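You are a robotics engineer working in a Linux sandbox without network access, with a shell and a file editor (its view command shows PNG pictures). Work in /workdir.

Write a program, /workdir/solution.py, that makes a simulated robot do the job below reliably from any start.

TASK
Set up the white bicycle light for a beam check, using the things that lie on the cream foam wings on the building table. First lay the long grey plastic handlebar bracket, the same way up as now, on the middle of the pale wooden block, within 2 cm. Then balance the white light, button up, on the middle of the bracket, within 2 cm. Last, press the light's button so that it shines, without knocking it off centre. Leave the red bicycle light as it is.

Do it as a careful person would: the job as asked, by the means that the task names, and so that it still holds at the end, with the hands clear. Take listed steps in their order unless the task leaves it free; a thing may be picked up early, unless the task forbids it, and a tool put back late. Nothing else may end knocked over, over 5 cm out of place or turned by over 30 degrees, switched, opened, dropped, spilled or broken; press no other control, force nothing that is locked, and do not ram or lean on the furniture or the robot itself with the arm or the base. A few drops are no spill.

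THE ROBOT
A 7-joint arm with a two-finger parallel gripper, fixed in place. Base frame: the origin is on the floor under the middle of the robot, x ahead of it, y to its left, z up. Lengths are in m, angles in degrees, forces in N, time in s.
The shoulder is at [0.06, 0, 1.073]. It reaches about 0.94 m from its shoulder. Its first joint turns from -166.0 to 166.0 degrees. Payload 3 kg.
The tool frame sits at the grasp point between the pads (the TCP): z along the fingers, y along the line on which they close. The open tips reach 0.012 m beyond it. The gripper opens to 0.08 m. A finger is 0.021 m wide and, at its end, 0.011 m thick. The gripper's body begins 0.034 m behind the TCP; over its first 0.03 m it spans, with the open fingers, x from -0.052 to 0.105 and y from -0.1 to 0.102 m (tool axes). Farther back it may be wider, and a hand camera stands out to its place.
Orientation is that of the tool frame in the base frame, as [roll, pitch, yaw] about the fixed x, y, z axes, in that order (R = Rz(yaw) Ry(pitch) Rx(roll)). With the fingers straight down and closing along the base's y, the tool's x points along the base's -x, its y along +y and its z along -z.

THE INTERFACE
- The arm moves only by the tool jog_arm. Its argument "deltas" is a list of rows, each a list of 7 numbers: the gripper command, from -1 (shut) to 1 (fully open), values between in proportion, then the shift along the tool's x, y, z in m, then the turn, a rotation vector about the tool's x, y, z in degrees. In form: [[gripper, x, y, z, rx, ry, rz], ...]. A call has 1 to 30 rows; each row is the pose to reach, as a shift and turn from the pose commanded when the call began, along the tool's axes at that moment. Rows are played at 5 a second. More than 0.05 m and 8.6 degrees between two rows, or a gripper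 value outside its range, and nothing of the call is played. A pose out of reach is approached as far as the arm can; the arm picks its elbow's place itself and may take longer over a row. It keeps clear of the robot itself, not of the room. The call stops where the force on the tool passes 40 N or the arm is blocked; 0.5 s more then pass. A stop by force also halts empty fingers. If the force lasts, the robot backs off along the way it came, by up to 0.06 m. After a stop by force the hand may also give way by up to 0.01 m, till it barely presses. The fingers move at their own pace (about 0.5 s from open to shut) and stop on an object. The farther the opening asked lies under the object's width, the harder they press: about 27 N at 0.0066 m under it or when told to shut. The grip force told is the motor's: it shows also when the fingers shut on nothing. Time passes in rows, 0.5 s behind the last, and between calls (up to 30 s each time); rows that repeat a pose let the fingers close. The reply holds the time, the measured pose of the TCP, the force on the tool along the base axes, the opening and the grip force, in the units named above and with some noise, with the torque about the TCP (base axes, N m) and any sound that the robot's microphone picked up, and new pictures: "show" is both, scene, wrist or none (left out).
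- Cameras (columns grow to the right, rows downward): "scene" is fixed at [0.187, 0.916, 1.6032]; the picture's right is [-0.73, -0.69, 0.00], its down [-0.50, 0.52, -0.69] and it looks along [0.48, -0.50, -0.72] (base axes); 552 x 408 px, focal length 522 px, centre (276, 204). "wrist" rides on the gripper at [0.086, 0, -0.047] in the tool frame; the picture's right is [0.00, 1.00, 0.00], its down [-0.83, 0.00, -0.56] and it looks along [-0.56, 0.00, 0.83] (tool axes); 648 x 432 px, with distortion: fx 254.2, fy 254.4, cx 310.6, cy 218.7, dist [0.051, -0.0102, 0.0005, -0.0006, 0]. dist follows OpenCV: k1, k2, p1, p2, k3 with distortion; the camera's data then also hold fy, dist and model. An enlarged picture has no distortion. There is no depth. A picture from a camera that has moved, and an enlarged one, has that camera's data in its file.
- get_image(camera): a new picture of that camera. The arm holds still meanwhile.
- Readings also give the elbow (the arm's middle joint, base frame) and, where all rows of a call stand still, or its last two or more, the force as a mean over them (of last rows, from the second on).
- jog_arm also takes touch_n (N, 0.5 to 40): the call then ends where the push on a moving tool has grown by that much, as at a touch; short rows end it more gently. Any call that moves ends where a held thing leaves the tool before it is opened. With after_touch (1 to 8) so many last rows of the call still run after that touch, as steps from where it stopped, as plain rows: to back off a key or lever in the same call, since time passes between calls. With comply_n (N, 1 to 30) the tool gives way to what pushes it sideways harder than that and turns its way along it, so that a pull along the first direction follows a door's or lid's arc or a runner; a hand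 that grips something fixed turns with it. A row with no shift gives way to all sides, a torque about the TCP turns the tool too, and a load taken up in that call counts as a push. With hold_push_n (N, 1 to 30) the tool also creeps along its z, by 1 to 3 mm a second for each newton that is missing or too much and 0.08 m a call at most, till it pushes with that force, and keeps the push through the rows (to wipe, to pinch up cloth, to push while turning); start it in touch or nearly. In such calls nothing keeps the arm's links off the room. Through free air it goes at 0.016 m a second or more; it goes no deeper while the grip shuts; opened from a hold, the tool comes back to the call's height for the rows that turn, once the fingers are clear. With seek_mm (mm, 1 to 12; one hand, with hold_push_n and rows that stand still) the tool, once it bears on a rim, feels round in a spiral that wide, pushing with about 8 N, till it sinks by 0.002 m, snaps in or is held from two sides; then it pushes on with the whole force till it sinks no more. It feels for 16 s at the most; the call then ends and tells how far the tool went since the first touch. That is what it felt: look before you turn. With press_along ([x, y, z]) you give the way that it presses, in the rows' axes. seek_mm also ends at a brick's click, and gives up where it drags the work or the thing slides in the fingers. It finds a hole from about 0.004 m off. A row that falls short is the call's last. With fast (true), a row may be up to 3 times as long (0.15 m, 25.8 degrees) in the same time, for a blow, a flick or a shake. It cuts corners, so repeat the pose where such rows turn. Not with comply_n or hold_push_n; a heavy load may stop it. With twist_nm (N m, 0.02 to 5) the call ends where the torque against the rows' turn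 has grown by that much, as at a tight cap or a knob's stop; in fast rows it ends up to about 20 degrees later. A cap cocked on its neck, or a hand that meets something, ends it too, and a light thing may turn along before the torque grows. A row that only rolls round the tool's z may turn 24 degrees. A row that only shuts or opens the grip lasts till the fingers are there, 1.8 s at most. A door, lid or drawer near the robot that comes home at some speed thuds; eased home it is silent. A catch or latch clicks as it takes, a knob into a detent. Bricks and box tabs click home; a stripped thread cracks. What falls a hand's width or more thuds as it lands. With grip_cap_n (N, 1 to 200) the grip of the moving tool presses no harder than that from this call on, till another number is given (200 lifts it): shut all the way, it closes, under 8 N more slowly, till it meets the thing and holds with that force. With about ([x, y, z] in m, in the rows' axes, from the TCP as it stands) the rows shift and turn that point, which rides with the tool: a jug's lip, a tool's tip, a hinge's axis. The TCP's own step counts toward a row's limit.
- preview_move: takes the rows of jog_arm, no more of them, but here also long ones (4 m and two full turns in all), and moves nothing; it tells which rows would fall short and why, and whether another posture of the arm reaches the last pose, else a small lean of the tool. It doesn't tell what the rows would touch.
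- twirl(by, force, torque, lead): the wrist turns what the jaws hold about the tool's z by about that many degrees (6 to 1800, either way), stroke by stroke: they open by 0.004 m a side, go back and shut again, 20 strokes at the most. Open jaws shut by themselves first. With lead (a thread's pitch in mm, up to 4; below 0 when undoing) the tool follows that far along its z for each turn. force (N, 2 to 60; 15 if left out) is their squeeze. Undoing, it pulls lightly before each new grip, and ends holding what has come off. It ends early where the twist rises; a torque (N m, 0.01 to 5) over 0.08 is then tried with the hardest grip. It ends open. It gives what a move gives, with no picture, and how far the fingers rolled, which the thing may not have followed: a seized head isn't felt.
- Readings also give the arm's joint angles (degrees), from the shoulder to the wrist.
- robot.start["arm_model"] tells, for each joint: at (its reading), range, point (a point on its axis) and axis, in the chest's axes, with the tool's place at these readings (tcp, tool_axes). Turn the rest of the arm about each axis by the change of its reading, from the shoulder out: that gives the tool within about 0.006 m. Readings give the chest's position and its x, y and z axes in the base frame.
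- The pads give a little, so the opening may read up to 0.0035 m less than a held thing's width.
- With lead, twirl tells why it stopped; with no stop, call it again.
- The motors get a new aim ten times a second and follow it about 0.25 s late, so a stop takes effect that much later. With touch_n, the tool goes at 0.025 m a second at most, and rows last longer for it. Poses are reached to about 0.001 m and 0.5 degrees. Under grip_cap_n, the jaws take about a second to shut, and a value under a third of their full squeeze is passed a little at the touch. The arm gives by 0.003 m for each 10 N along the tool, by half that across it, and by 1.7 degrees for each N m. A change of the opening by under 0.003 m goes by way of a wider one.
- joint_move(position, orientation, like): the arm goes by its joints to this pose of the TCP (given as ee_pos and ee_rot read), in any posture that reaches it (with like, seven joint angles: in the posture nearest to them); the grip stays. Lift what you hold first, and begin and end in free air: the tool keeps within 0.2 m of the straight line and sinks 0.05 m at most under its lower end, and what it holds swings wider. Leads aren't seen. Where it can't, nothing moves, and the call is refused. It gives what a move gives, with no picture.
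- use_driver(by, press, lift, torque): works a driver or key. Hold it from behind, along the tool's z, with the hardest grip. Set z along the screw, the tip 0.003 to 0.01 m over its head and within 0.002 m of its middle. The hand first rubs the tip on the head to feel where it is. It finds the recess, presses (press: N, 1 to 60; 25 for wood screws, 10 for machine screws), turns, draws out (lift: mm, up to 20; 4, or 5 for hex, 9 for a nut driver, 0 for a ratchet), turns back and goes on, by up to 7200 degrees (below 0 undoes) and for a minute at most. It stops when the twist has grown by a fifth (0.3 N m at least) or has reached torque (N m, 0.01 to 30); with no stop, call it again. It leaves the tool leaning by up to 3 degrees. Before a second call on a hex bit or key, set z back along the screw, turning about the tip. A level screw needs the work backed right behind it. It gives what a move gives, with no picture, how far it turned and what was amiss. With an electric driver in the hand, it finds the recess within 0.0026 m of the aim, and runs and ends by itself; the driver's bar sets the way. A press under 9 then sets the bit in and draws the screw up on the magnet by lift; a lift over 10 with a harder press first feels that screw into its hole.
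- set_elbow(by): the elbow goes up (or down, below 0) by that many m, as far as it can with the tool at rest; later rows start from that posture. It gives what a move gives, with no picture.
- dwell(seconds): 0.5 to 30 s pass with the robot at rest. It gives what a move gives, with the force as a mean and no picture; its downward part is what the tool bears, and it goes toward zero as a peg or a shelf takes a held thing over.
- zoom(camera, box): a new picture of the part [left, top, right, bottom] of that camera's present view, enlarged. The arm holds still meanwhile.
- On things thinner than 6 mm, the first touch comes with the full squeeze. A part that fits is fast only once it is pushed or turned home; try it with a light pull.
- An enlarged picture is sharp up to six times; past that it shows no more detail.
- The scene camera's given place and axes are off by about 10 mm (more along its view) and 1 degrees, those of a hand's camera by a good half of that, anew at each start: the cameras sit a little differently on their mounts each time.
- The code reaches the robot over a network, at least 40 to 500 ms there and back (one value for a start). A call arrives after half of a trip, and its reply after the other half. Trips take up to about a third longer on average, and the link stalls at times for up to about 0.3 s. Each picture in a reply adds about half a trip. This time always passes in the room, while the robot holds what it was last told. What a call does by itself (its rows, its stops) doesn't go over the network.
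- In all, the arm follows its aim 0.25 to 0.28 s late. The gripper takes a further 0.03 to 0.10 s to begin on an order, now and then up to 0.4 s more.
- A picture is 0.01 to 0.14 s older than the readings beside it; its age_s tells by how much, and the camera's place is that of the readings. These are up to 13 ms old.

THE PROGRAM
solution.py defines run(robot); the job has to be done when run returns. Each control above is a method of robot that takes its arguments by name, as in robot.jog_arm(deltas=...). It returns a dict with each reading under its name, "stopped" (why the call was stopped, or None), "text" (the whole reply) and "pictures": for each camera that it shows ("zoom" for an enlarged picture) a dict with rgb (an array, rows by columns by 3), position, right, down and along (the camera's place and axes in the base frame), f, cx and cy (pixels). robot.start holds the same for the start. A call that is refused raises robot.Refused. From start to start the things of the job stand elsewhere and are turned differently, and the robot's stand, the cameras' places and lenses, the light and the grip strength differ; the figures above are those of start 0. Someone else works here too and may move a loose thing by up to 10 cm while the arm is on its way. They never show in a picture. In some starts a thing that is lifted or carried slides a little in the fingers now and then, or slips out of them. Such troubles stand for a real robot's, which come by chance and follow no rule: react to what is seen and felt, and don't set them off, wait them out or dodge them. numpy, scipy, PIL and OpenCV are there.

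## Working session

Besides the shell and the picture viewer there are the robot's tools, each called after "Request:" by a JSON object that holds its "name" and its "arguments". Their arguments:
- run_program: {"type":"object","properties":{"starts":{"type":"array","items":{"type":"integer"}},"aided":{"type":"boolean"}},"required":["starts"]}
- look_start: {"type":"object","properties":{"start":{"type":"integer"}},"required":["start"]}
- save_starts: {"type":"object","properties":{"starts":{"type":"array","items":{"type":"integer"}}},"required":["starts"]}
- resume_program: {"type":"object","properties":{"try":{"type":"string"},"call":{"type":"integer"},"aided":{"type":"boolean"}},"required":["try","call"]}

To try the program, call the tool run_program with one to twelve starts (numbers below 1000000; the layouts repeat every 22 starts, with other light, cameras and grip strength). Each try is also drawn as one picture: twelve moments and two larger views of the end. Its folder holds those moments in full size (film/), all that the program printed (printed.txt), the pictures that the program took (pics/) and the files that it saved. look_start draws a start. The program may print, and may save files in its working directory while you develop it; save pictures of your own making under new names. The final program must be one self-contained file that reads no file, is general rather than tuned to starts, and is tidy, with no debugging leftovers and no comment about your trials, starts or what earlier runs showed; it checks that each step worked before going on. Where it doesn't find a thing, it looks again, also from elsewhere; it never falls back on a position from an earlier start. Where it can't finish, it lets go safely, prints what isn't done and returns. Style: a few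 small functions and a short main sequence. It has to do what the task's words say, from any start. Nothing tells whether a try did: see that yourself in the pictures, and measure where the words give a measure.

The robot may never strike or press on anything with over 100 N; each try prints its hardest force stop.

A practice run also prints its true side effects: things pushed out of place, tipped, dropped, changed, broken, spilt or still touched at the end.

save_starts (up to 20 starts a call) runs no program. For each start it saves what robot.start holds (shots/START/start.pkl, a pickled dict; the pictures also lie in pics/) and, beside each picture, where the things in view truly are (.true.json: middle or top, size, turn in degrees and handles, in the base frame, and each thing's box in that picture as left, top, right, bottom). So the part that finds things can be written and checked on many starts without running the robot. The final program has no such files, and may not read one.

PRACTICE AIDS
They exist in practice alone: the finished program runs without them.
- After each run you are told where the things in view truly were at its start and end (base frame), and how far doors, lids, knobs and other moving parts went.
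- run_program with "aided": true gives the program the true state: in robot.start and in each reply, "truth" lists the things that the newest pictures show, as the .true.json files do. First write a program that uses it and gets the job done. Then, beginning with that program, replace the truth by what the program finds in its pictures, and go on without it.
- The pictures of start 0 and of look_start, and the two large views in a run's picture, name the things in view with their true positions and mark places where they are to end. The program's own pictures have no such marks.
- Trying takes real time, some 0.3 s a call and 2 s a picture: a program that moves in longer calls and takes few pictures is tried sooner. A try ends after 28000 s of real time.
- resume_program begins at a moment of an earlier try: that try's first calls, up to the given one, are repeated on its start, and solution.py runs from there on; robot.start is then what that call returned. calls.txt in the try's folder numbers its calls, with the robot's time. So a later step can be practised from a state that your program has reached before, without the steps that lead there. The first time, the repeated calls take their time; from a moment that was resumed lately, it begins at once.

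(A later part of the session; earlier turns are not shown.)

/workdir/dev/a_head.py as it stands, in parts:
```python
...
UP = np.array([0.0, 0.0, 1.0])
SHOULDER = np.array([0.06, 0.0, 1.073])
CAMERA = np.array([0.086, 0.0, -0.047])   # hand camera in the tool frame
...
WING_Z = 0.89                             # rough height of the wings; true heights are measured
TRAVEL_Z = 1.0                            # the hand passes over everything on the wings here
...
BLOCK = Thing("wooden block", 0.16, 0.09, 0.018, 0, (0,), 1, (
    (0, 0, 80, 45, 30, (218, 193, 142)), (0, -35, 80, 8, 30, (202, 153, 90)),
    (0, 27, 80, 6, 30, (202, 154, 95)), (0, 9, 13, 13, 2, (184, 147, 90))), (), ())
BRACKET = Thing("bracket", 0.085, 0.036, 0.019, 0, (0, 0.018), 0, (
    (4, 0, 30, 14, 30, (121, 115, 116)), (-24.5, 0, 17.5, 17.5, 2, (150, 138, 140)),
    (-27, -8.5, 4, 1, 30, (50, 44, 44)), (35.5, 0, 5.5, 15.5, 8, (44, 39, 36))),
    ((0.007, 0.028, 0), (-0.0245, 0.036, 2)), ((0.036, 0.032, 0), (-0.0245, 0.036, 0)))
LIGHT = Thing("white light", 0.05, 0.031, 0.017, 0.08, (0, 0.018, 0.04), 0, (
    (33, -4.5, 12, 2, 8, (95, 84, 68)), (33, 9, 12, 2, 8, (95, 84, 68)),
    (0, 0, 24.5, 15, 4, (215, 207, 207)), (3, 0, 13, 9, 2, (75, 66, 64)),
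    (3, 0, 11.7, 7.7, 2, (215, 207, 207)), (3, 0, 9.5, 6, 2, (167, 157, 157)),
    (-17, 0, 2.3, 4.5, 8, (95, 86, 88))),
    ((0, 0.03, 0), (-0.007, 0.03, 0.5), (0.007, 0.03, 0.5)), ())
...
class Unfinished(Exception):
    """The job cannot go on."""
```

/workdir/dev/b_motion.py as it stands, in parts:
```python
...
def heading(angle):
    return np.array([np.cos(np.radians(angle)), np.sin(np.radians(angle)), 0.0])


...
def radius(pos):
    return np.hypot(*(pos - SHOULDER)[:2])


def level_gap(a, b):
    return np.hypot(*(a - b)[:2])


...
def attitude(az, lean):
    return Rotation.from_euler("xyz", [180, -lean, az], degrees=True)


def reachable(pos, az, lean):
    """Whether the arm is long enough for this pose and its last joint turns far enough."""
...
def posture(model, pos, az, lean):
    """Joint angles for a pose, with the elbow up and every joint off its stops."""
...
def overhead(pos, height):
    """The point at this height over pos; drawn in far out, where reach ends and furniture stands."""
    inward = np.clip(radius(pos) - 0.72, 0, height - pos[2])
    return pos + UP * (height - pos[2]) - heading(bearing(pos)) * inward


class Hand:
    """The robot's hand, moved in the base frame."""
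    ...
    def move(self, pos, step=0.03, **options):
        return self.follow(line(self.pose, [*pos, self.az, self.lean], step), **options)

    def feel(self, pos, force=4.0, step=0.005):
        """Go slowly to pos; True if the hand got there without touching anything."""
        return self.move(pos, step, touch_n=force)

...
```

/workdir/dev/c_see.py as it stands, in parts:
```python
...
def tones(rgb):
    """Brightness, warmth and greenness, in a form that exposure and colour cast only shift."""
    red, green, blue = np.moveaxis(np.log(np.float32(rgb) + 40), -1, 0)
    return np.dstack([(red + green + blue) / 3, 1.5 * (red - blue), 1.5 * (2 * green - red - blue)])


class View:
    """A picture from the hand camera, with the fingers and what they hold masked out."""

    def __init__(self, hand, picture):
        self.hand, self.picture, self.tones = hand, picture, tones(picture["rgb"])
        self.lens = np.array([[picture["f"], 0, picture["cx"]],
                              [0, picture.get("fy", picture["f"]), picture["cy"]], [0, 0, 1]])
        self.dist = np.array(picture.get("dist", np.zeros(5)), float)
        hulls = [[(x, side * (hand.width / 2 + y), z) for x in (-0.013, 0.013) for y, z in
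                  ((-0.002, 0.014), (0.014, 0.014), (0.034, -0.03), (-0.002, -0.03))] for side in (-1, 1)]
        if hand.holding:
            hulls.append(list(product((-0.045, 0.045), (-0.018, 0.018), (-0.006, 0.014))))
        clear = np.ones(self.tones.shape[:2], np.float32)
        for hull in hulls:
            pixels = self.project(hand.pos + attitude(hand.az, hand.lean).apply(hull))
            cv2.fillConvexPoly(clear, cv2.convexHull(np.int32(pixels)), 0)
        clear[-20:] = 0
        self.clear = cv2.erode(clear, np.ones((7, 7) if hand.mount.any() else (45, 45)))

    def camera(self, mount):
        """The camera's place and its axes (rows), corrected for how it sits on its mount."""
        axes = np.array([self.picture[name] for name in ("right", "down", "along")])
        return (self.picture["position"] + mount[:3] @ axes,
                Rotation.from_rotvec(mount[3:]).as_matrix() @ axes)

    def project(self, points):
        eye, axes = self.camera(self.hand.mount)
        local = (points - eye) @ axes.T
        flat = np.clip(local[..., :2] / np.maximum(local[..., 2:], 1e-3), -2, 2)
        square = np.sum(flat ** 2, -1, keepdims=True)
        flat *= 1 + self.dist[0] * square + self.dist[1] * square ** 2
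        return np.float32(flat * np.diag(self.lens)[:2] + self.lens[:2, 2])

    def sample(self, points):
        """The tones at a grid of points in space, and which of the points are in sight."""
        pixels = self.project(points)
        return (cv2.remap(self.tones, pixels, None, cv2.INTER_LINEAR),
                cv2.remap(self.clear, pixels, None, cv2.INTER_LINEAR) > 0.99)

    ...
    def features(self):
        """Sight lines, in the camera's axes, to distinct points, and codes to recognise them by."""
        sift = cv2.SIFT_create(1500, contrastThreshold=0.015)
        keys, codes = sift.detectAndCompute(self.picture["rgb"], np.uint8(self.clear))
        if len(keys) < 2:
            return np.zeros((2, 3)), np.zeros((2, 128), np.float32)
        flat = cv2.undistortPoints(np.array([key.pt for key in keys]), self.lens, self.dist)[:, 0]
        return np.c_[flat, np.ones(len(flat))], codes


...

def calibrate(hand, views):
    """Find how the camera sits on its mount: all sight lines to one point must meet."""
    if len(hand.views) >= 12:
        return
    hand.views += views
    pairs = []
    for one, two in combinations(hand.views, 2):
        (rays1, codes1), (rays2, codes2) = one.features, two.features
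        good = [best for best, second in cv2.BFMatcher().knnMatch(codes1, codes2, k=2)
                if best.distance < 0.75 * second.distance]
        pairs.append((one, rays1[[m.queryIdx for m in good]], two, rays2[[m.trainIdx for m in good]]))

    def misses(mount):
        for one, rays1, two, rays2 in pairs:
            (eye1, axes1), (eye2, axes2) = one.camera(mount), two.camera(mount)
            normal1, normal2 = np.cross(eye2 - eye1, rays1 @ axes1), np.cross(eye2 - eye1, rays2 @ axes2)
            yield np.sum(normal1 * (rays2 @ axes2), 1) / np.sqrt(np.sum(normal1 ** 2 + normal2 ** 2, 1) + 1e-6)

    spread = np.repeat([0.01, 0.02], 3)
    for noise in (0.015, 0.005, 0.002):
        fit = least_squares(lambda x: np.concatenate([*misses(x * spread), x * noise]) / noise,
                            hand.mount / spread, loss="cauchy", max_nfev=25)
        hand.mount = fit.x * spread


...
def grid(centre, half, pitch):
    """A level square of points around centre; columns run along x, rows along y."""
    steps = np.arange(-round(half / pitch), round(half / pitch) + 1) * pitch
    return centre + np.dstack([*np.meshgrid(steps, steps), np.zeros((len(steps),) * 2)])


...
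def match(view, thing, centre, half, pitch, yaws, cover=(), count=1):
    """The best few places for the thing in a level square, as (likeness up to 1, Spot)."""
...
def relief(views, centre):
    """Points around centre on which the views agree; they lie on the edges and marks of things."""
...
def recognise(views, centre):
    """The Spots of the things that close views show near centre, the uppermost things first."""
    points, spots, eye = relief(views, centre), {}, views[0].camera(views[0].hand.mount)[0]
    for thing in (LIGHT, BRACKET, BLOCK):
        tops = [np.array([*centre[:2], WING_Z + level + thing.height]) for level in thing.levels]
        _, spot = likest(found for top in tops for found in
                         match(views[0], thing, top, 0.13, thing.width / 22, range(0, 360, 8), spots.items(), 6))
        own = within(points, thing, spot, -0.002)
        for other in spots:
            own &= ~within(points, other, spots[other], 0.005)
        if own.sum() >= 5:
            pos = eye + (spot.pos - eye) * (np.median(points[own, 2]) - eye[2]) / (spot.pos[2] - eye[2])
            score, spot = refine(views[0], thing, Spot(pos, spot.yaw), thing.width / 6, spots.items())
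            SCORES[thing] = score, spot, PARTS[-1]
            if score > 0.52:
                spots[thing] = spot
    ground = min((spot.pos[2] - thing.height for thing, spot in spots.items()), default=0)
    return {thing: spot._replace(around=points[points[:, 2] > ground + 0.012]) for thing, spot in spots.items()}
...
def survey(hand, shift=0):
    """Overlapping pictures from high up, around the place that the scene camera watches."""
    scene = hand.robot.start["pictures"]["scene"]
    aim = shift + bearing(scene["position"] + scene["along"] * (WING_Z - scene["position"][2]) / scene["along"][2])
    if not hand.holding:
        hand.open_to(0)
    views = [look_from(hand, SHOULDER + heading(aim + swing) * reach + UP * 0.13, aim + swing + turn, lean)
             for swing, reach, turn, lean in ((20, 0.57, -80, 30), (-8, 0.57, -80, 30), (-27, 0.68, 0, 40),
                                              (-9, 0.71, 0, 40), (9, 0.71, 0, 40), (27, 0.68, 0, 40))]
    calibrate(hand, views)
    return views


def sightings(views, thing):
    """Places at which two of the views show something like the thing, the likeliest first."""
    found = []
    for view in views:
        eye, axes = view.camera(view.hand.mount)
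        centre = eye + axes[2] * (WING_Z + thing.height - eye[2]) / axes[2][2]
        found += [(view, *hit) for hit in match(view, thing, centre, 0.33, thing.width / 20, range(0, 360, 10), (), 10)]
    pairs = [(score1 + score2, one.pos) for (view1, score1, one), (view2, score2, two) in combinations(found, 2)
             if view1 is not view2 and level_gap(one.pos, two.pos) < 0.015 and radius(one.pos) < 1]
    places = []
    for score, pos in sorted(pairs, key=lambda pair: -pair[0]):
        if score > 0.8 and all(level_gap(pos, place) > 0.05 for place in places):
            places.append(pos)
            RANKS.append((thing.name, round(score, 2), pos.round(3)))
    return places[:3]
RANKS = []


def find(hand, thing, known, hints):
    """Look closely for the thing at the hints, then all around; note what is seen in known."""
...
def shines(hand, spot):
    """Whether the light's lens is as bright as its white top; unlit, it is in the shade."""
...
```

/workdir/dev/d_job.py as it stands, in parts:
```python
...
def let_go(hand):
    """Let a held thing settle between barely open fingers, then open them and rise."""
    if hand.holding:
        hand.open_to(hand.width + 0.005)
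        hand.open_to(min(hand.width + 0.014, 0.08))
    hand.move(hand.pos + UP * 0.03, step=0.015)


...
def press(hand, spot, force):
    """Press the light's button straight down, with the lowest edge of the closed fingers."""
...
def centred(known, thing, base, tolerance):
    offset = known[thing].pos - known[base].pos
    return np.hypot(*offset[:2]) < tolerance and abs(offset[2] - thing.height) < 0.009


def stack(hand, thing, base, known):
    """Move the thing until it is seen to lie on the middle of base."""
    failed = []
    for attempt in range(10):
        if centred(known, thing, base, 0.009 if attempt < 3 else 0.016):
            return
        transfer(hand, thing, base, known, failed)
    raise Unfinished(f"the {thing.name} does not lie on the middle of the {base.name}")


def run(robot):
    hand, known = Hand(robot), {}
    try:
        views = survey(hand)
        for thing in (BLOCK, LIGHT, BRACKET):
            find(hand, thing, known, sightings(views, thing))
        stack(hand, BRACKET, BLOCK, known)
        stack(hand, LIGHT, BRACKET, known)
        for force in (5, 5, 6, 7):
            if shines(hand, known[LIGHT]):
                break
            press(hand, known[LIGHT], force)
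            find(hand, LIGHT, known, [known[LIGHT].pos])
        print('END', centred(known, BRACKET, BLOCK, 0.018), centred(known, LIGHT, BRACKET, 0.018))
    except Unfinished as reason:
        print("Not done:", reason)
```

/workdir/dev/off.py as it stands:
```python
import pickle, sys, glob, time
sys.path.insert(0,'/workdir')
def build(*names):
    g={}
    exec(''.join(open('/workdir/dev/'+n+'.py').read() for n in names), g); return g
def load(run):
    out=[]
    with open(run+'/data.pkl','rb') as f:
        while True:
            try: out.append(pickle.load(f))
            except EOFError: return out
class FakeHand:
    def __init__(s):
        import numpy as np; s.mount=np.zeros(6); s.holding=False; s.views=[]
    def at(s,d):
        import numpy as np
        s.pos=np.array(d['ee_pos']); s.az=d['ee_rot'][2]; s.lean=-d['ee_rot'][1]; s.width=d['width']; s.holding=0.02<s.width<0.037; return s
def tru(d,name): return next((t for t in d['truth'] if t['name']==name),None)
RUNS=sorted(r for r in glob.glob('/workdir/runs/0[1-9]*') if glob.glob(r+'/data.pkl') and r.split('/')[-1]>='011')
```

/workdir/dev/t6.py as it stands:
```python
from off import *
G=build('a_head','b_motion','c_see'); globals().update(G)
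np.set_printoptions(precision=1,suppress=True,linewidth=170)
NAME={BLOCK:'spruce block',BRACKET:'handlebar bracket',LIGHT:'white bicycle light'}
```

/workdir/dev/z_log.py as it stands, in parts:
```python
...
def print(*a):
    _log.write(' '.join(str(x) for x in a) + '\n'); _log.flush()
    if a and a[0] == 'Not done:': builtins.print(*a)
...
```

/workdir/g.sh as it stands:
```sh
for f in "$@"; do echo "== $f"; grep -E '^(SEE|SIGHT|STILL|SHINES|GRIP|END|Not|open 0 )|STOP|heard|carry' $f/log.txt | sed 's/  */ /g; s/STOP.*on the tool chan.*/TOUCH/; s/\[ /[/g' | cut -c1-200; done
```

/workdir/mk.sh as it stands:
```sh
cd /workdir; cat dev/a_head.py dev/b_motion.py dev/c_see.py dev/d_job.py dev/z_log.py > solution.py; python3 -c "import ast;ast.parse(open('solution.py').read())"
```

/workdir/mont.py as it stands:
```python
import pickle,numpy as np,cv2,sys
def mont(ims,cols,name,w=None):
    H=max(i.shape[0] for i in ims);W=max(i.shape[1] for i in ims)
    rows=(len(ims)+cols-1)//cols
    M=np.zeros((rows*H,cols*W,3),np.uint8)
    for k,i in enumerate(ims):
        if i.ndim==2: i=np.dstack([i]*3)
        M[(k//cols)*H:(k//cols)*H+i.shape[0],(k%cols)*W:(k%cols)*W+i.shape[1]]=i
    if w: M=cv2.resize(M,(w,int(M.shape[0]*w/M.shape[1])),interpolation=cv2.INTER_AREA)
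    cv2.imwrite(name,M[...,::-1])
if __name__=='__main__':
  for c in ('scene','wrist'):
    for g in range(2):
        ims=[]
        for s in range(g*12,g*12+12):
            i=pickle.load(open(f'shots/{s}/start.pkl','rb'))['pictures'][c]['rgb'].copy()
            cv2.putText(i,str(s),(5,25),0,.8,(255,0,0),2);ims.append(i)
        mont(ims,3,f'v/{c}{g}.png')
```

```bash
cd /workdir/dev; cat > t14.py <<'E'
from t6 import *
from mont import mont
D=load('/workdir/runs/015_start7'); d0=D[0]
def view(eye,az,lean):
    h=FakeHand(); R=attitude(az,lean); h.pos=eye-R.apply(CAMERA); h.az=az; h.lean=lean; h.width=0; h.mount=np.array([1e-9,0,0,0,0,0])
    pic=dict(d0['pic']); pic['position']=eye; pic['right']=R.apply([0,1,0]); pic['down']=R.apply([-.829,0,-.559]); pic['along']=R.apply([-.559,0,.829])
    return View(h,pic)
B=np.arange(-48,49,6); Rr=np.arange(0.44,1.0,0.05)
def cover(poses,z=0.13):
    best=np.full((len(Rr),len(B)),99.); cnt=np.zeros_like(best)
    for swing,reach,turn,lean in poses:
        eye=SHOULDER+heading(swing)*reach+UP*z; v=view(eye,swing+turn,lean)
        print(reachable(v.hand.pos,swing+turn,lean),round(radius(v.hand.pos),2),round(v.hand.pos[2],2),end='; ')
        for i,r in enumerate(Rr):
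            for j,b in enumerate(B):
                p=SHOULDER+heading(b)*r; p[2]=.91
                if v.sample(grid(p,0.035,0.035))[1].all():
                    a=np.degrees(np.arctan2(level_gap(p,eye),eye[2]-p[2])); best[i,j]=min(best[i,j],a); cnt[i,j]+=a<42
    print(); print('    ',*['%4d'%b for b in B])
    for i,r in enumerate(Rr): print('%.2f'%r,*['%2d/%d'%(a,c) for a,c in zip(best[i],cnt[i])])
cover(((20, 0.57, -80, 30), (-8, 0.57, -80, 30), (-27, 0.68, 0, 40),(-9, 0.71, 0, 40), (9, 0.71, 0, 40), (27, 0.68, 0, 40)))
cover(((26, 0.5, 0, 34), (0, 0.5, 0, 34), (-26, 0.5, 0, 34), (-28, 0.72, 0, 40),(-9, 0.72, 0, 40), (9, 0.72, 0, 40), (28, 0.72, 0, 40)))
E
timeout 300 python3 t14.py
```

```text
True 0.56 1.12; True 0.56 1.12; True 0.64 1.11; True 0.67 1.11; True 0.67 1.11; True 0.64 1.11; 
      -48  -42  -36  -30  -24  -18  -12   -6    0    6   12   18   24   30   36   42   48
0.44 99/0 99/0 43/0 38/1 33/1 28/1 24/1 24/2 26/2 31/1 26/1 24/1 24/1 28/1 99/0 99/0 99/0
0.49 99/0 99/0 99/0 36/1 29/1 22/1 16/1 15/1 34/1 27/1 20/1 15/1 16/1 99/0 99/0 99/0 99/0
0.54 99/0 99/0 99/0 99/0 28/1 19/1  9/1  6/1 99/0 25/1 15/1  6/1  9/1 99/0 99/0 99/0 99/0
0.59 99/0 32/1 99/0 99/0 29/1 19/1  8/2  5/1 99/0 25/1 15/2  5/1  8/1 99/0 99/0 32/1 99/0
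0.64 39/1 31/1 20/1 41/1 32/1 23/1 15/3 14/3 46/0 29/3 20/3 14/1 15/2 41/1 20/1 31/1 39/1
0.69 40/1 31/1 20/1  7/2  7/2 20/3 23/3 22/3 20/3 32/2 26/3 20/3  7/3  7/3 20/1 31/1 40/1
0.74 42/0 33/1 23/1 13/1 13/2 21/3  9/3  9/3 21/3  9/3  9/3 21/3 13/3 13/2 23/2 33/1 42/0
0.79 44/0 36/1 28/1 21/1 21/2 25/3 16/3 16/3 25/3 16/2 16/3 25/3 21/3 21/2 28/1 36/1 44/0
0.84 47/0 40/1 34/1 29/1 29/2 31/2 24/2 24/2 31/2 24/2 24/2 31/2 29/2 29/1 34/1 40/1 47/0
0.89 50/0 44/0 39/1 36/1 36/1 36/2 32/1 32/1 36/2 32/1 32/1 36/2 36/1 36/1 39/1 44/0 99/0
0.94 53/0 48/0 44/0 52/0 46/0 41/1 38/1 38/1 41/2 38/1 38/1 41/1 46/0 99/0 44/0 48/0 99/0
0.99 99/0 99/0 99/0 99/0 50/0 99/0 54/0 50/0 99/0 50/0 99/0 99/0 50/0 99/0 99/0 99/0 99/0
True 0.45 1.12; True 0.45 1.12; True 0.45 1.12; True 0.68 1.11; True 0.68 1.11; True 0.68 1.11; True 0.68 1.11; 
      -48  -42  -36  -30  -24  -18  -12   -6    0    6   12   18   24   30   36   42   48
0.44 32/1 26/1 45/0 40/1 34/1 28/1 23/1 30/1 36/2 30/1 23/1 28/1 34/1 40/1 45/0 26/1 32/1
0.49 32/1 25/1 16/1  6/2  3/2 13/2 19/2 10/2  1/3 10/2 19/2 13/2  3/2  6/2 16/1 25/1 32/1
0.54 34/1 27/1 18/1 10/1  8/2 15/2 21/2 12/2  7/3 12/2 21/2 15/2  8/2 10/1 18/1 27/1 34/1
0.59 37/1 30/1 24/1 18/1 17/2 21/2 26/2 19/2 17/3 19/2 26/2 21/2 17/2 18/1 24/1 30/1 37/1
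0.64 41/1 32/2 30/1 26/2 25/2 28/2 32/4 27/3 25/1 27/3 32/4 28/2 25/2 26/2 30/1 32/2 41/1
0.69 40/1 30/2 19/2 33/2 32/2 21/3 34/4 32/2 21/3 32/2 34/4 21/3 32/2 33/2 19/2 30/2 40/1
0.74 40/1 31/1 19/1  6/1 10/2 21/2  8/2  8/2 21/2  8/2  8/2 21/2 10/2  6/1 19/1 31/1 40/1
0.79 42/0 33/1 23/1 14/1 16/2 25/2 15/2 15/2 25/2 15/2 15/2 25/2 16/2 14/1 23/1 33/1 42/0
0.84 45/0 37/1 28/1 22/1 24/2 30/2 23/2 23/2 30/2 23/2 23/2 30/2 24/2 22/1 28/1 37/1 45/0
0.89 48/0 41/1 34/1 30/1 31/1 35/2 30/1 30/1 35/2 30/1 30/1 35/2 31/1 30/1 34/1 41/1 99/0
0.94 50/0 45/0 40/1 37/1 37/1 41/2 37/1 37/1 41/2 37/1 37/1 41/2 37/1 37/1 40/1 45/0 99/0
0.99 53/0 49/0 99/0 99/0 49/0 45/0 50/0 49/0 45/0 49/0 50/0 45/0 49/0 99/0 99/0 49/0 99/0
```

```bash
cd /workdir; sh g.sh runs/015_start7; cd dev; cat > t15.py <<'E'
from t6 import *
np.set_printoptions(precision=2,suppress=True)
D=load('/workdir/runs/015_start7')
last=None
for d in D:
    if last is None or (d['mount']!=last).any(): print(d['tag'],d['mount']*1e3); last=d['mount']
M=pickle.load(open('mounts.pkl','rb'))
for r in M: print(r[-12:],M[r]*1e3, [ (round(d['ee_rot'][1]),round(d['ee_rot'][2])) for d in load(r)[:4]])
st=pickle.load(open('/workdir/shots/7/start.pkl','rb')); print(st['arm_model']['range'])
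for swing,reach,turn,lean in ((26,.5,0,34),(26,.5,0,50),(0,.57,-80,30),(0,.62,0,10),(28,.72,0,40)):
    eye=SHOULDER+heading(swing)*reach+UP*.13; pos=eye-attitude(swing+turn,lean).apply(CAMERA)
    print(pos,posture(st['arm_model'],pos,swing+turn,lean).round())
E
timeout 100 python3 t15.py
```

```text
== runs/015_start7
open 0 0.0 28.8 
SIGHT wooden block 1.68 [0.806 0.469]
SEE woode 82/67 [0.806 0.469 0.906] 92 err [-1 1 0] -1 tilt 3
SIGHT white light 1.00 [0.842 0.415]
SEE woode 68/64 [0.807 0.47 0.906] 92 err [0 2 0] -1 tilt 3
open 0 0.0 28.0 
SIGHT white light 0.97 [0.843 0.415]
SEE woode 67/60 [0.808 0.469 0.906] 92 err [1 1 0] -1 tilt 3
open 0 0.0 28.6 
SIGHT white light 0.97 [0.843 0.413]
SEE woode 67/62 [0.808 0.47 0.906] 92 err [1 2 0] -1 tilt 3
Not done: the white light is not to be seen the right way up
survey [0. 0. 0. 0. 0. 0.]
inspect [ 0.78  3.42  0.03 -2.62  4.58  2.11]
inspect [ 0.14  2.99  6.88 -2.08  5.15  3.9 ]
survey [-0.01  3.28  6.27 -2.45  4.69  3.67]
/011_start12 [ -2.57   2.44   9.26   6.39 -12.37   8.55] [(-20, -35), (-44, 34), (-38, 77), (-34, 30)]
/013_start10 [-0.23  2.1  10.54  0.79 -1.55 -4.89] [(-20, -48), (-44, 20), (-38, 63), (-34, 44)]
/013_start16 [ 0.54  3.73  3.72 -0.12  4.03 -4.09] [(-20, -52), (-44, 16), (-38, 59), (-34, 40)]
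/013_start17 [ 0.41 -7.39 -2.86  3.87  9.6   8.91] [(-20, -52), (-44, 15), (-38, 58), (-34, 35)]
/013_start19 [ -4.5    5.29 -12.95  -1.73  -8.15   4.63] [(-20, -153), (-44, -85), (-38, -42), (-34, -65)]
s/013_start6 [  0.55  -1.81  -6.83 -16.6   -5.66   2.17] [(-20, -56), (-44, 12), (-38, 55), (-34, 34)]
s/013_start7 [ 0.01  3.15  7.21 -2.41  4.53  3.43] [(-20, -68), (-44, 0), (-38, 43), (-34, 32)]
[[-164.0, 164.0], [-99.0, 99.0], [-164.0, 164.0], [6.0, 174.0], [-164.0, 164.0], [-33.0, 179.0], [-209.0, 119.0]]
[0.47 0.2  1.12] [  26.  -32.   -0.  156.    0.   22. -180.]
[0.49 0.21 1.11] [  26.  -25.   -1.  161.   -3.   -6. -177.]
[0.62 0.05 1.12] [ 14.   2.  -0. 111. -32.  72. -74.]
[ 0.6  -0.    1.14] [  -0.   -9.   -0.  121.   -0.   58. -180.]
[0.66 0.32 1.11] [  28.    8.   -0.  118.    0.   14. -180.]
```

```bash
cd /workdir/dev; cat > t16.py <<'E'
from t6 import *
import json
names={}
for s in range(22):
    for f in glob.glob(f'/workdir/shots/{s}/pics/*.true.json'):
        j=json.load(open(f)); j=j if isinstance(j,list) else j.get('things',j)
        for t in j: names.setdefault(t['name'],{})[s]=t
for n,v in names.items(): print(n,len(v), [ (s,t.get('centre',t.get('top')),t['size']) for s,t in list(v.items())[:2]] if 'lamp' in n or 'light' in n else '')
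E
timeout 100 python3 t16.py; sed -i 's/^cover((.*//' t14.py; cat >> t14.py <<'E'
cover(((26, 0.6, 0, 16), (0, 0.57, -80, 30), (-24, 0.6, 0, 16), (-28, 0.71, 0, 42),(-9, 0.72, 0, 42), (9, 0.72, 0, 42), (28, 0.71, 0, 42)))
E
timeout 100 python3 t14.py; cd ..; python3 - <<'E'
from mont import mont
import pickle
mont([pickle.load(open(f'shots/{s}/start.pkl','rb'))['pictures']['scene']['rgb'] for s in (3,7,8,36)],2,'v/m.png',1100)
E
```

```text
handlebar bracket 22 
spruce block 22 
white bicycle light 22 [(0, [0.496, 0.501, 0.894], [0.05, 0.031, 0.017]), (1, [0.539, 0.315, 0.903], [0.05, 0.031, 0.017])]
True 0.53 1.13; True 0.56 1.12; True 0.53 1.13; True 0.68 1.11; True 0.69 1.11; True 0.69 1.11; True 0.68 1.11; 
      -48  -42  -36  -30  -24  -18  -12   -6    0    6   12   18   24   30   36   42   48
0.44 42/0 37/1 33/1 99/0 39/1 34/1 29/2 25/2 23/1 25/2 29/2 53/0 56/0 59/0 99/0 36/1 40/1
0.49 40/1 34/1 28/1 22/1 20/1 22/2 24/2 18/2 15/2 18/2 30/1 24/1 20/1 21/1 26/1 32/1 38/1
0.54 39/1 32/1 24/1 16/1 11/1 16/2 22/2 12/2  5/3 12/2 27/1 18/1 12/1 13/1 21/1 30/1 37/1
0.59 40/1 32/1 23/1 12/1  1/1 12/1 22/2 12/2  3/2 12/2 26/1 15/1  4/1  8/1 19/1 29/1 37/1
0.64 41/1 31/2 24/1 14/1  7/2 14/1 24/3 17/3 13/2 17/3 28/2 18/1  8/2 11/1 21/1 31/2 39/1
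0.69 39/1 30/2 18/1 41/1 32/1 21/2 31/3 25/3 22/1 25/3 31/3 21/2 32/1 41/1 18/1 30/2 39/2
0.74 40/1 31/1 19/1  7/1 11/2 21/2  8/2  8/3 21/3  8/3  8/3 21/2 11/2  7/1 19/1 31/1 40/1
0.79 42/0 34/1 24/1 16/1 18/2 25/2 15/2 15/3 25/3 15/3 15/3 25/2 18/2 16/1 24/1 34/1 42/0
0.84 45/0 37/1 29/1 24/1 25/2 30/2 23/2 23/2 30/2 23/2 23/2 30/2 25/2 24/1 29/1 37/1 45/0
0.89 48/0 42/0 35/1 31/1 32/1 35/2 30/1 30/1 35/2 30/1 30/1 35/2 32/1 31/1 35/1 42/0 48/0
0.94 51/0 46/0 41/1 38/1 38/1 41/1 37/1 37/1 41/2 37/1 37/1 41/1 38/1 38/1 41/1 46/0 99/0
0.99 54/0 49/0 46/0 99/0 49/0 45/0 43/0 43/0 45/0 43/0 43/0 45/0 49/0 99/0 46/0 49/0 99/0Traceback (most recent call last):
  File "/workdir/dev/t16.py", line 8, in <module>
    for n,v in names.items(): print(n,len(v), [ (s,t.get('centre',t.get('top')),t['size']) for s,t in list(v.items())[:2]] if 'lamp' in n or 'light' in n else '')
                                                                                ~^^^^^^^^
KeyError: 'size'
```

View /workdir/v/m.png

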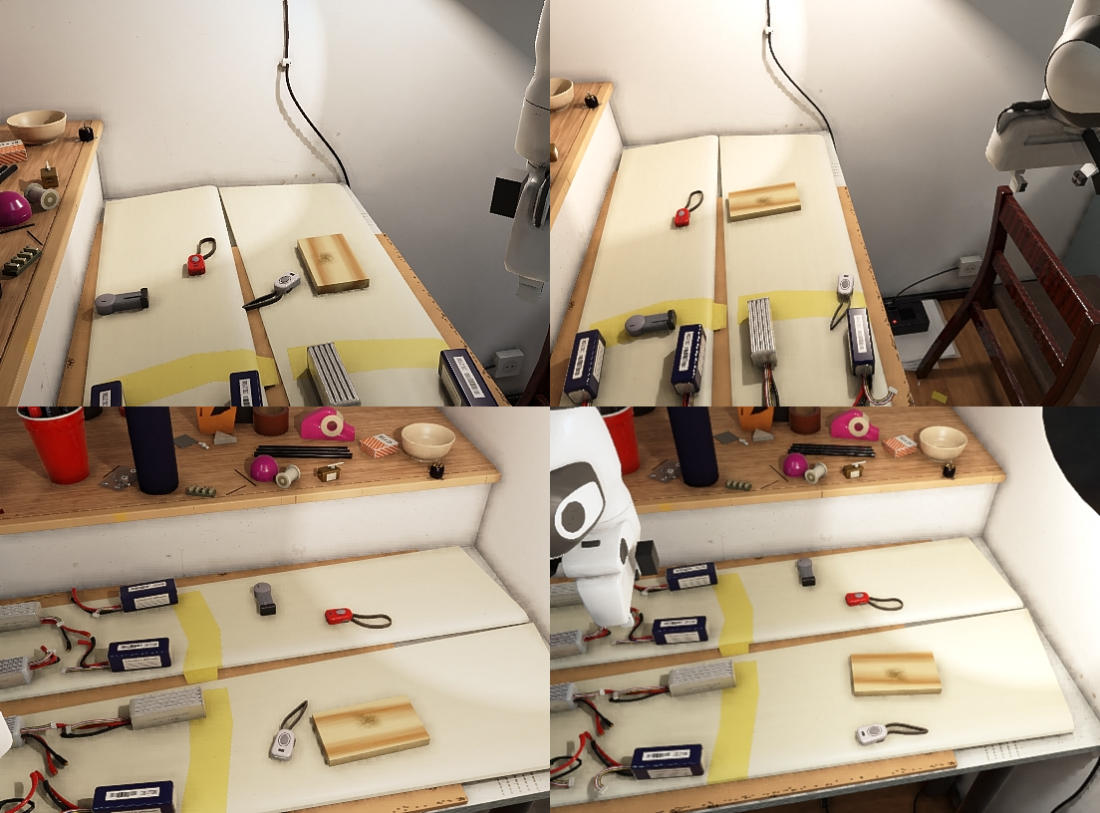

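```bash
cd /workdir/dev; python3 - <<'E'
s=open('c_see.py').read()
a=s.index('class View:'); b=s.index('    def camera(self, mount):')
s=s[:a]+'''class View:
    """A picture from the hand camera, with the fingers and what they hold masked out."""

    def __init__(self, hand, picture):
        self.hand, self.picture, self.tones = hand, picture, tones(picture["rgb"])
        self.lens = np.array([[picture["f"], 0, picture["cx"]],
                              [0, picture.get("fy", picture["f"]), picture["cy"]], [0, 0, 1]])
        self.dist = np.array(picture.get("dist", np.zeros(5)), float)
        hulls = [[(x, side * (hand.width / 2 + y), z) for x in (-0.013, 0.013) for y, z in
                  ((-0.002, 0.014), (0.014, 0.014), (0.034, -0.03), (-0.002, -0.03))] for side in (-1, 1)]
        if hand.holding:
            hulls.append(list(product((-0.045, 0.045), (-0.018, 0.018), (-0.006, 0.014))))
        self.hulls = [hand.pos + attitude(hand.az, hand.lean).apply(hull) for hull in hulls]

    eye = property(lambda self: self.camera(self.hand.mount)[0])
    clear = cached_property(lambda self: self.mask(7))

    def mask(self, margin):
        """One at the pixels that show the room, zero at and near those that show the hand."""
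        clear = np.ones(self.tones.shape[:2], np.float32)
        for hull in self.hulls:
            cv2.fillConvexPoly(clear, cv2.convexHull(np.int32(self.project(hull))), 0)
        clear[-20:] = 0
        return cv2.erode(clear, np.ones((margin, margin)))

'''+s[b:]
s=s.replace("np.uint8(self.clear))","np.uint8(self.mask(45)))")
s=s.replace("points, spots, eye = relief(views, centre), {}, views[0].camera(views[0].hand.mount)[0]","points, spots, eye = relief(views, centre), {}, views[0].eye")
s=s.replace("if len(hand.views) >= 12:","if len(hand.views) >= 13:")
a=s.index('             for swing, reach, turn, lean in ((20'); b=s.index('    calibrate(hand, views)\n    return views')
s=s[:a]+'''             for swing, reach, turn, lean in ((25, 0.6, 0, 16), (0, 0.57, -80, 30), (-25, 0.6, 0, 16), (-28, 0.71, 0, 42),
                                              (-9, 0.72, 0, 42), (9, 0.72, 0, 42), (28, 0.71, 0, 42))]
'''+s[b:]
a=s.index('def sightings'); b=s.index('RANKS = []')
s=s[:a]+'''def sightings(views, thing):
    """Places that look like the thing in the views that have them in sight, the likeliest first."""
    rated, pitch = [], thing.width / 20
    for view in views:
        below = np.array([*view.eye[:2], WING_Z + thing.height])
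        for _, spot in match(view, thing, below, 0.27, pitch, range(0, 360, 10), count=8):
            scores = [match(other, thing, spot.pos, 0.012, pitch, range(spot.yaw - 10, spot.yaw + 11, 5))[0][0]
                      for other in views if level_gap(other.eye, spot.pos) < 0.29
                      and other.sample(grid(spot.pos, thing.width / 2, 0.005))[1].all()]
            if scores and radius(spot.pos) < 1:
                rated.append((np.mean(scores + [max(scores)]), spot.pos))
    places = []
    for score, pos in sorted(rated, key=lambda entry: -entry[0]):
        if score > 0.4 and all(level_gap(pos, place) > 0.05 for place in places):
            places.append(pos)
            RANKS.append((thing.name, round(score, 2), pos.round(3)))
    return places[:3]
'''+s[b:]
open('c_see.py','w').write(s)
E
cat > t17.py <<'E'
from t6 import *
M=pickle.load(open('mounts.pkl','rb'))
import sys
for r in (sys.argv[1:] and [x for x in RUNS if any(a in x for a in sys.argv[1:])] or RUNS):
    D=load(r); h=FakeHand(); S=[]
    for d in D:
        if d['tag']!='survey': break
        S.append(d)
    V=[View(h.at(d),d['pic']) for d in S]; h.mount=M[r] if r in M else D[len(S)]['mount']; o=[]; t0=time.time()
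    for th in (BLOCK,BRACKET,LIGHT):
        T=next(t for d in D for t in d['truth'] if t['name']==NAME[th]); c=np.array(T['centre']); o.append('|')
        RANKS.clear(); sightings(V,th)
        o+=['%s%2d'%('*' if level_gap(p,c)<.03 else '',100*s) for _,s,p in RANKS[:4]]
    print(r[-11:],*o,'%.0fs'%(time.time()-t0))
E
timeout 500 python3 t17.py
```

```text
011_start12 | 55 49 47 45 | 55 53 53 | *73 13s
013_start10 | *87 58 52 46 | *71 67 49 47 | *75 49 11s
013_start16 | *89 56 50 46 | *73 62 57 | *89 49 42 41 9s
013_start17 | *82 54 45 44 | *81 69 58 48 | *77 50 47 9s
013_start19 | *83 44 42 | 58 54 52 48 | *79 49 45 41 9s
/013_start6 | *91 55 50 41 | *75 61 54 50 | *79 50 42 10s
/013_start7 | *84 41 | *83 50 49 42 | *75 49 10s
/015_start7 | *86 56 55 48 | *87 62 51 50 | *73 50 48 18s
```

```bash
cd /workdir/dev; python3 - <<'E'
s=open('d_job.py').read()
a=s.index('def run(robot):')
s=s[:a]+'''def switch_on(hand, known):
    """Press the button until the lens is seen to shine; a further press would put it out again."""
    for force in (5, 5, 6, 8, None):
        if shines(hand, known[LIGHT]):
            return
        if force:
            press(hand, known[LIGHT], force)
            find(hand, LIGHT, known, [known[LIGHT].pos])
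            stack(hand, LIGHT, BRACKET, known, 0.014)
    raise Unfinished("the white light does not shine")


def withdraw(hand):
    """Set down whatever is still held, and take the hand clear of the things."""
    if hand.holding:
        hand.feel(np.array([*hand.pos[:2], WING_Z]), 3)
        let_go(hand)
    hand.move(overhead(hand.pos, TRAVEL_Z + 0.08))


def run(robot):
    hand, known = Hand(robot), {}
    try:
        views = survey(hand)
        for thing in (BLOCK, LIGHT, BRACKET):
            find(hand, thing, known, sightings(views, thing))
        stack(hand, BRACKET, BLOCK, known)
        stack(hand, LIGHT, BRACKET, known)
        switch_on(hand, known)
        if not centred(known, BRACKET, BLOCK, 0.018):
            raise Unfinished("the bracket has left the middle of the wooden block")
    except (Unfinished, robot.Refused) as reason:
        print("Not done:", reason)
    withdraw(hand)
'''
s=s.replace('''def stack(hand, thing, base, known):''','''def stack(hand, thing, base, known, tolerance=0.009):''').replace("0.009 if attempt < 3 else 0.016","tolerance if attempt < 3 else 0.016")
open('d_job.py','w').write(s)
E
cd ..; sh mk.sh
```

```text
(no output)
```

Request:
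{"name": "run_program", "arguments": {"starts": [7], "aided": true}}

```text
start 7: the program ran to its end; ended at 210 s after 98 calls; force stops 0; side effects: none; picture: runs/016_start7/film.png
truly, at the start (base frame, m): handlebar bracket middle [0.493, 0.682, 0.9], turned -90.0 degrees; spruce block middle [0.807, 0.468, 0.897], turned 93.0 degrees; white bicycle light middle [0.522, 0.329, 0.903], turned 164.0 degrees; white light button middle [0.519, 0.331, 0.912], slid to -0.0 (shut 0.0, open 0.001); blue battery pack middle [0.393, 0.329, 0.915], turned -96.0 degrees; balance lead middle [0.302, 0.324, 0.911], turned to -0.1 degrees (shut -80.0, open 80.0); black battery lead middle [0.317, 0.331, 0.898], turned to -0.3 degrees (shut -70.0, open 70.0); rubber strap middle [0.471, 0.348, 0.896], turned to 0.2 degrees (shut -85.0, open 85.0); red battery lead middle [0.314, 0.345, 0.9], turned to -0.5 degrees (shut -70.0, open 70.0); black battery lead middle [0.279, 0.366, 0.902], turned to 0.0 degrees (shut -80.0, open 80.0)
truly, at the end (base frame, m): handlebar bracket middle [0.814, 0.474, 0.917], turned -153.0 degrees; spruce block middle [0.807, 0.468, 0.897], turned 93.0 degrees; white bicycle light middle [0.808, 0.47, 0.936], turned -154.0 degrees; white light button middle [0.805, 0.469, 0.946], slid to -0.0 (shut 0.0, open 0.001); rubber strap middle [0.758, 0.449, 0.931], turned to 1.6 degrees (shut -85.0, open 85.0); red light button middle [0.775, 0.65, 0.91], slid to -0.0 (shut 0.0, open 0.001); red bicycle light middle [0.772, 0.65, 0.9], turned 0.0 degrees; rubber strap middle [0.827, 0.631, 0.896], turned to 0.2 degrees (shut -85.0, open 85.0); foam wing middle [0.389, 0.432, 0.884], turned -90.0 degrees; white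 battery pack middle [0.444, 0.489, 0.904], turned -88.0 degrees; blue battery pack middle [0.393, 0.329, 0.915], turned -96.0 degrees; fibreboard building board middle [0.473, 0.555, 0.874], turned -90.0 degrees; blue battery pack middle [0.403, 0.607, 0.914], turned -94.0 degrees; black battery lead middle [0.363, 0.479, 0.892], turned to -0.5 degrees (shut -70.0, open 70.0); foam wing middle [0.385, 0.688, 0.883], turned -90.0 degrees
truly, parts that move: white light button slides from 0 (shut) to 1 (open) mm: -0 at the start, -0 to -0 on the way, -0 at the end; balance lead turns from -80 (shut) to 80 (open) degrees: -0.1 at the start, -1.3 to -0 on the way, -1.3 at the end; black battery lead turns from -70 (shut) to 70 (open) degrees: -0.3 at the start, -0.6 to -0.3 on the way, -0.6 at the end; rubber strap turns from -85 (shut) to 85 (open) degrees: 0.2 at the start, 0.2 to 0.3 on the way, 0.3 at the end; red battery lead turns from -70 (shut) to 70 (open) degrees: -0.5 at the start, -0.6 to -0.2 on the way, -0.6 at the end; black battery lead turns from -80 (shut) to 80 (open) degrees: 0 at the start, 0 to 0 on the way, 0 at the end; black battery lead turns from -70 (shut) to 70 (open) degrees: -0.4 at the start, -0.5 to -0.4 on the way, -0.5 at the end; balance lead turns from -80 (shut) to 80 (open) degrees: -0.1 at the start, -0.1 to -0.1 on the way, -0.1 at the end
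```

```bash
cd /workdir; sh g.sh runs/016_start7
```

```text
== runs/016_start7
open 0 0.0 28.8 
SIGHT wooden block 0.86 [0.791 0.464] 0.51 [0.376 0.515] 0.49 [0.383 0.781]
SEE woode 84/67 [0.807 0.469 0.906] 92 err [0 1 0] -1 tilt 3
SIGHT white light 0.69 [0.523 0.33 ] 0.50 [0.843 0.411] 0.47 [0.833 0.525]
SEE white 78/79 [0.522 0.331 0.91 ] 166 err [0 2 -1] 2 tilt 3
SIGHT bracket 0.89 [0.493 0.684] 0.57 [0.432 0.759] 0.54 [0.817 0.625]
SEE brack 88/86 [0.494 0.684 0.91 ] 270 err [1 2 2] 0 tilt 3 | (woode 48/20)
GRIP [0.494 0.677 0.909] az 436 skew -14 turn 180 lean 20 ahead 0.007 crowd 0.00 liked 28
STILL bracket True 0.81 err [1 2 2] 0 tilt 3
open 0 0.0274 39.4 
go 127.9 carry [0.752 0.44 0.943] az 27 ln 24 e [0 -1 0] w 0.0274 zmax 0.990 
STILL wooden block True 0.71 err [0 1 0] -1 tilt 3
go 129.8 carry [0.801 0.466 0.943] az 27 ln 24 e [0 0 0] w 0.0274 zmax 0.943 
go 131.8 lower [0.801 0.466 0.916] az 27 ln 24 e [0 0 11] w 0.0273 TOUCH
SEE brack 87/88 [0.805 0.469 0.924] 206 err [0 1 -1] 0 tilt 3
GRIP [0.522 0.331 0.911] az 346 skew 0 turn 180 lean 20 ahead 0.000 crowd 0.00 liked 26
STILL white light True 0.77 err [0 2 -1] 2 tilt 3
open 0 0.0289 39.2 
go 170.6 carry [0.706 0.421 0.939] az 26 ln 27 e [1 -1 1] w 0.0289 zmax 1.028 
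go 172.1 carry [0.755 0.445 0.961] az 26 ln 27 e [0 0 0] w 0.0289 zmax 0.961 
STILL bracket True 0.88 err [0 1 -1] 0 tilt 3
go 174.0 carry [0.805 0.469 0.961] az 26 ln 27 e [0 1 0] w 0.0289 zmax 0.961 
go 175.7 lower [0.805 0.469 0.934] az 26 ln 27 e [0 0 14] w 0.0289 TOUCH
SEE white 84/80 [0.809 0.472 0.944] 208 err [1 2 0] 2 tilt 4
SHINES True 5.36 5.04
```

View /workdir/runs/016_start7/film.png

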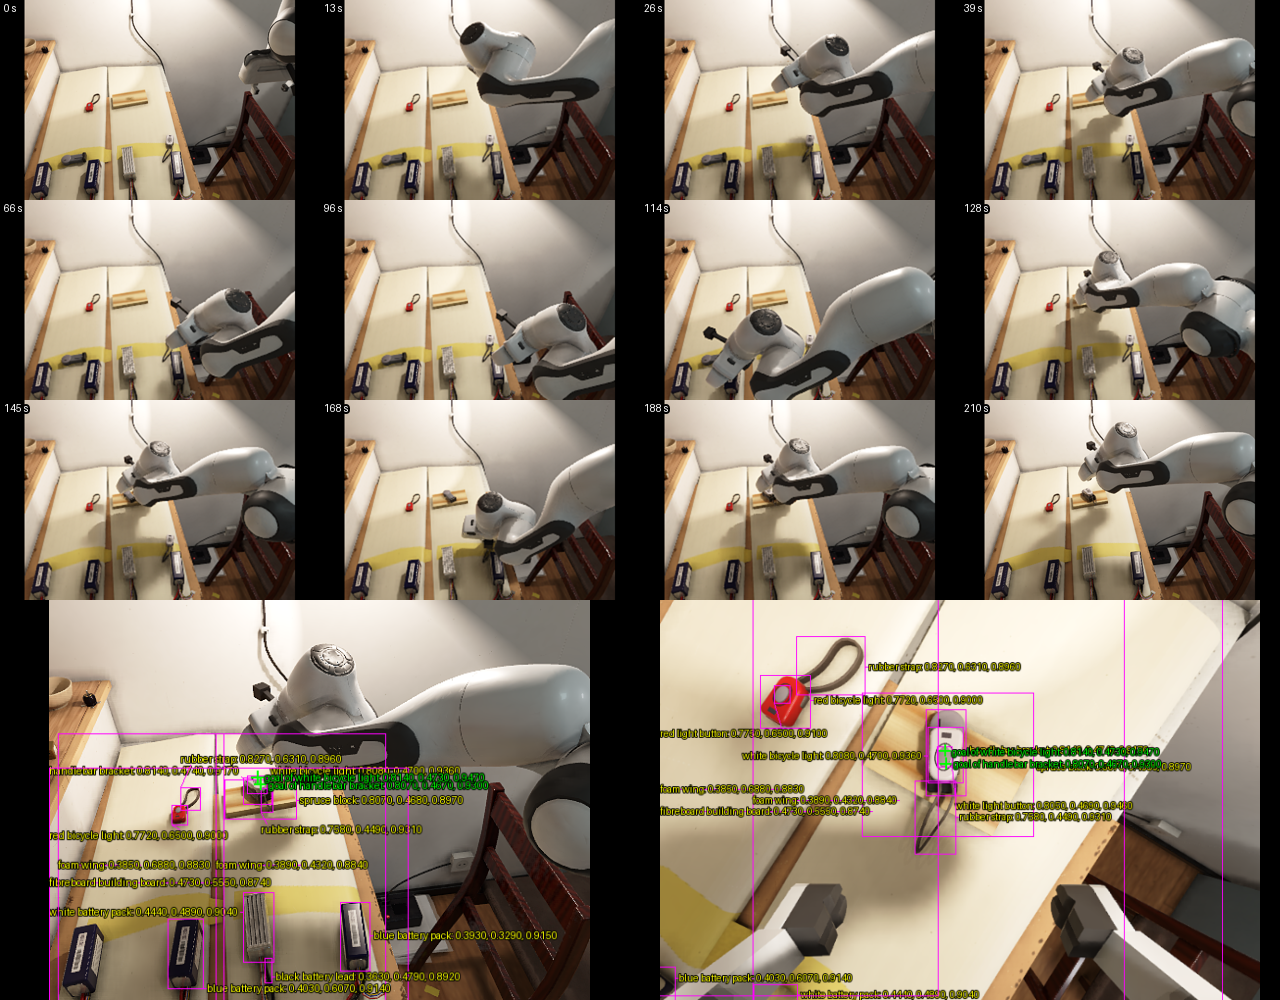

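```bash
cd /workdir; tail -22 runs/016_start7/log.txt | cut -c1-150; tail -22 runs/016_start7/calls.txt | cut -c1-220; cd dev; cat > t18.py <<'E'
from t6 import *
from mont import mont
D=load('/workdir/runs/016_start7'); h=FakeHand(); ims=[]
for d in D[-6:]:
    print(d['tag'],[(t['name'][:7],t['centre'],t['yaw'],t['tilt']) for t in d['truth'] if t['name'] in NAME.values()])
    h.mount=d['mount']; v=View(h.at(d),d['pic']); p=v.project(np.array([[.808,.47,.936]]))[0].astype(int)
    ims.append(cv2.resize(cv2.getRectSubPix(d['pic']['rgb'],(200,200),(int(p[0]),int(p[1]))),None,fx=2,fy=2,interpolation=cv2.INTER_CUBIC))
mont(ims,3,'/workdir/v/m.png')
E
python3 t18.py
```

```text
go 163.8 take [0.522 0.331 0.939] az -14 ln 20 e [0 0 1] w 0.048   
go 165.9 take [0.522 0.331 0.911] az -14 ln 20 e [0 0 0] w 0.048   
open 0 0.0289 39.2 
go 170.6 carry [0.706 0.421 0.939] az 26 ln 27 e [ 1 -1  1] w 0.0289 zmax 1.028  
go 172.1 carry [0.755 0.445 0.961] az 26 ln 27 e [0 0 0] w 0.0289 zmax 0.961  
STILL bracket True 0.88 err [ 0  1 -1] 0 tilt 3
go 174.0 carry [0.805 0.469 0.961] az 26 ln 27 e [0 1 0] w 0.0289 zmax 0.961  
go 175.7 lower [0.805 0.469 0.934] az 26 ln 27 e [ 0  0 14] w 0.0289  STOP  the force on the tool chang 
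open 0.034 0.0339 0.0 
open 0.048 0.0482 0.1 
go 180.2 let_go [0.805 0.469 0.978] az 26 ln 27 e [0 1 0] w 0.0482   
go 181.5 travel [0.772 0.449 1.016] az 26 ln 27 e [ 0 -1  1] w 0.0482   
go 184.6 travel [0.699 0.403 1.016] az 32 ln 34 e [0 1 0] w 0.0482   
go 188.1 look_from [0.754 0.438 1.016] az 32 ln 34 e [1 0 0] w 0.0482   
go 189.9 inspect [0.727 0.385 1.016] az 32 ln 34 e [0 0 0] w 0.0482   
go 191.8 inspect [0.695 0.435 1.016] az 32 ln 34 e [0 0 0] w 0.0482   
SEE white 84/80 [0.809 0.472 0.944] 208 err [1 2 0] 2 tilt 4
open 0.08 0.0798 0.0 
go 202.1 travel [0.701 0.399 0.997] az 32 ln 34 e [ 0  0 -1] w 0.0798   
go 208.0 look_from [0.807 0.465 0.997] az 32 ln 34 e [-1  0  1] w 0.0798   
SHINES True 5.36 5.04
go 210.0 withdraw [0.736 0.421 1.08 ] az 32 ln 34 e [ 1  0 -1] w 0.0798   
77 172.1 s jog_arm
78 172.3 s get_image
79 174.0 s jog_arm
80 175.7 s jog_arm
81 177.2 s jog_arm
82 178.7 s jog_arm
83 180.2 s jog_arm
84 181.5 s jog_arm
85 183.5 s joint_move
86 184.6 s jog_arm
87 188.1 s jog_arm
88 188.3 s get_image
89 189.9 s jog_arm
90 190.1 s get_image
91 191.8 s jog_arm
92 192.0 s get_image
93 199.8 s jog_arm
94 201.0 s joint_move
95 202.1 s jog_arm
96 208.0 s jog_arm
97 208.2 s get_image
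98 210.0 s jog_arm
still_there [('handleb', [0.805, 0.468, 0.917], -154.0, 3), ('spruce ', [0.807, 0.468, 0.897], 93.0, 3), ('white b', [0.522, 0.329, 0.903], 164.0, 3)]
still_there [('handleb', [0.805, 0.468, 0.917], -154.0, 3), ('spruce ', [0.807, 0.468, 0.897], 93.0, 3), ('white b', [0.756, 0.446, 0.953], -153.0, 8)]
inspect [('handleb', [0.814, 0.474, 0.917], -153.0, 3), ('spruce ', [0.807, 0.468, 0.897], 93.0, 3), ('white b', [0.808, 0.47, 0.936], -154.0, 4)]
inspect [('handleb', [0.814, 0.474, 0.917], -153.0, 3), ('spruce ', [0.807, 0.468, 0.897], 93.0, 3), ('white b', [0.808, 0.47, 0.936], -154.0, 4)]
inspect [('handleb', [0.814, 0.474, 0.917], -153.0, 3), ('spruce ', [0.807, 0.468, 0.897], 93.0, 3), ('white b', [0.808, 0.47, 0.936], -154.0, 4)]
shines [('handleb', [0.814, 0.474, 0.917], -153.0, 3), ('spruce ', [0.807, 0.468, 0.897], 93.0, 3), ('white b', [0.808, 0.47, 0.936], -154.0, 4)]
```

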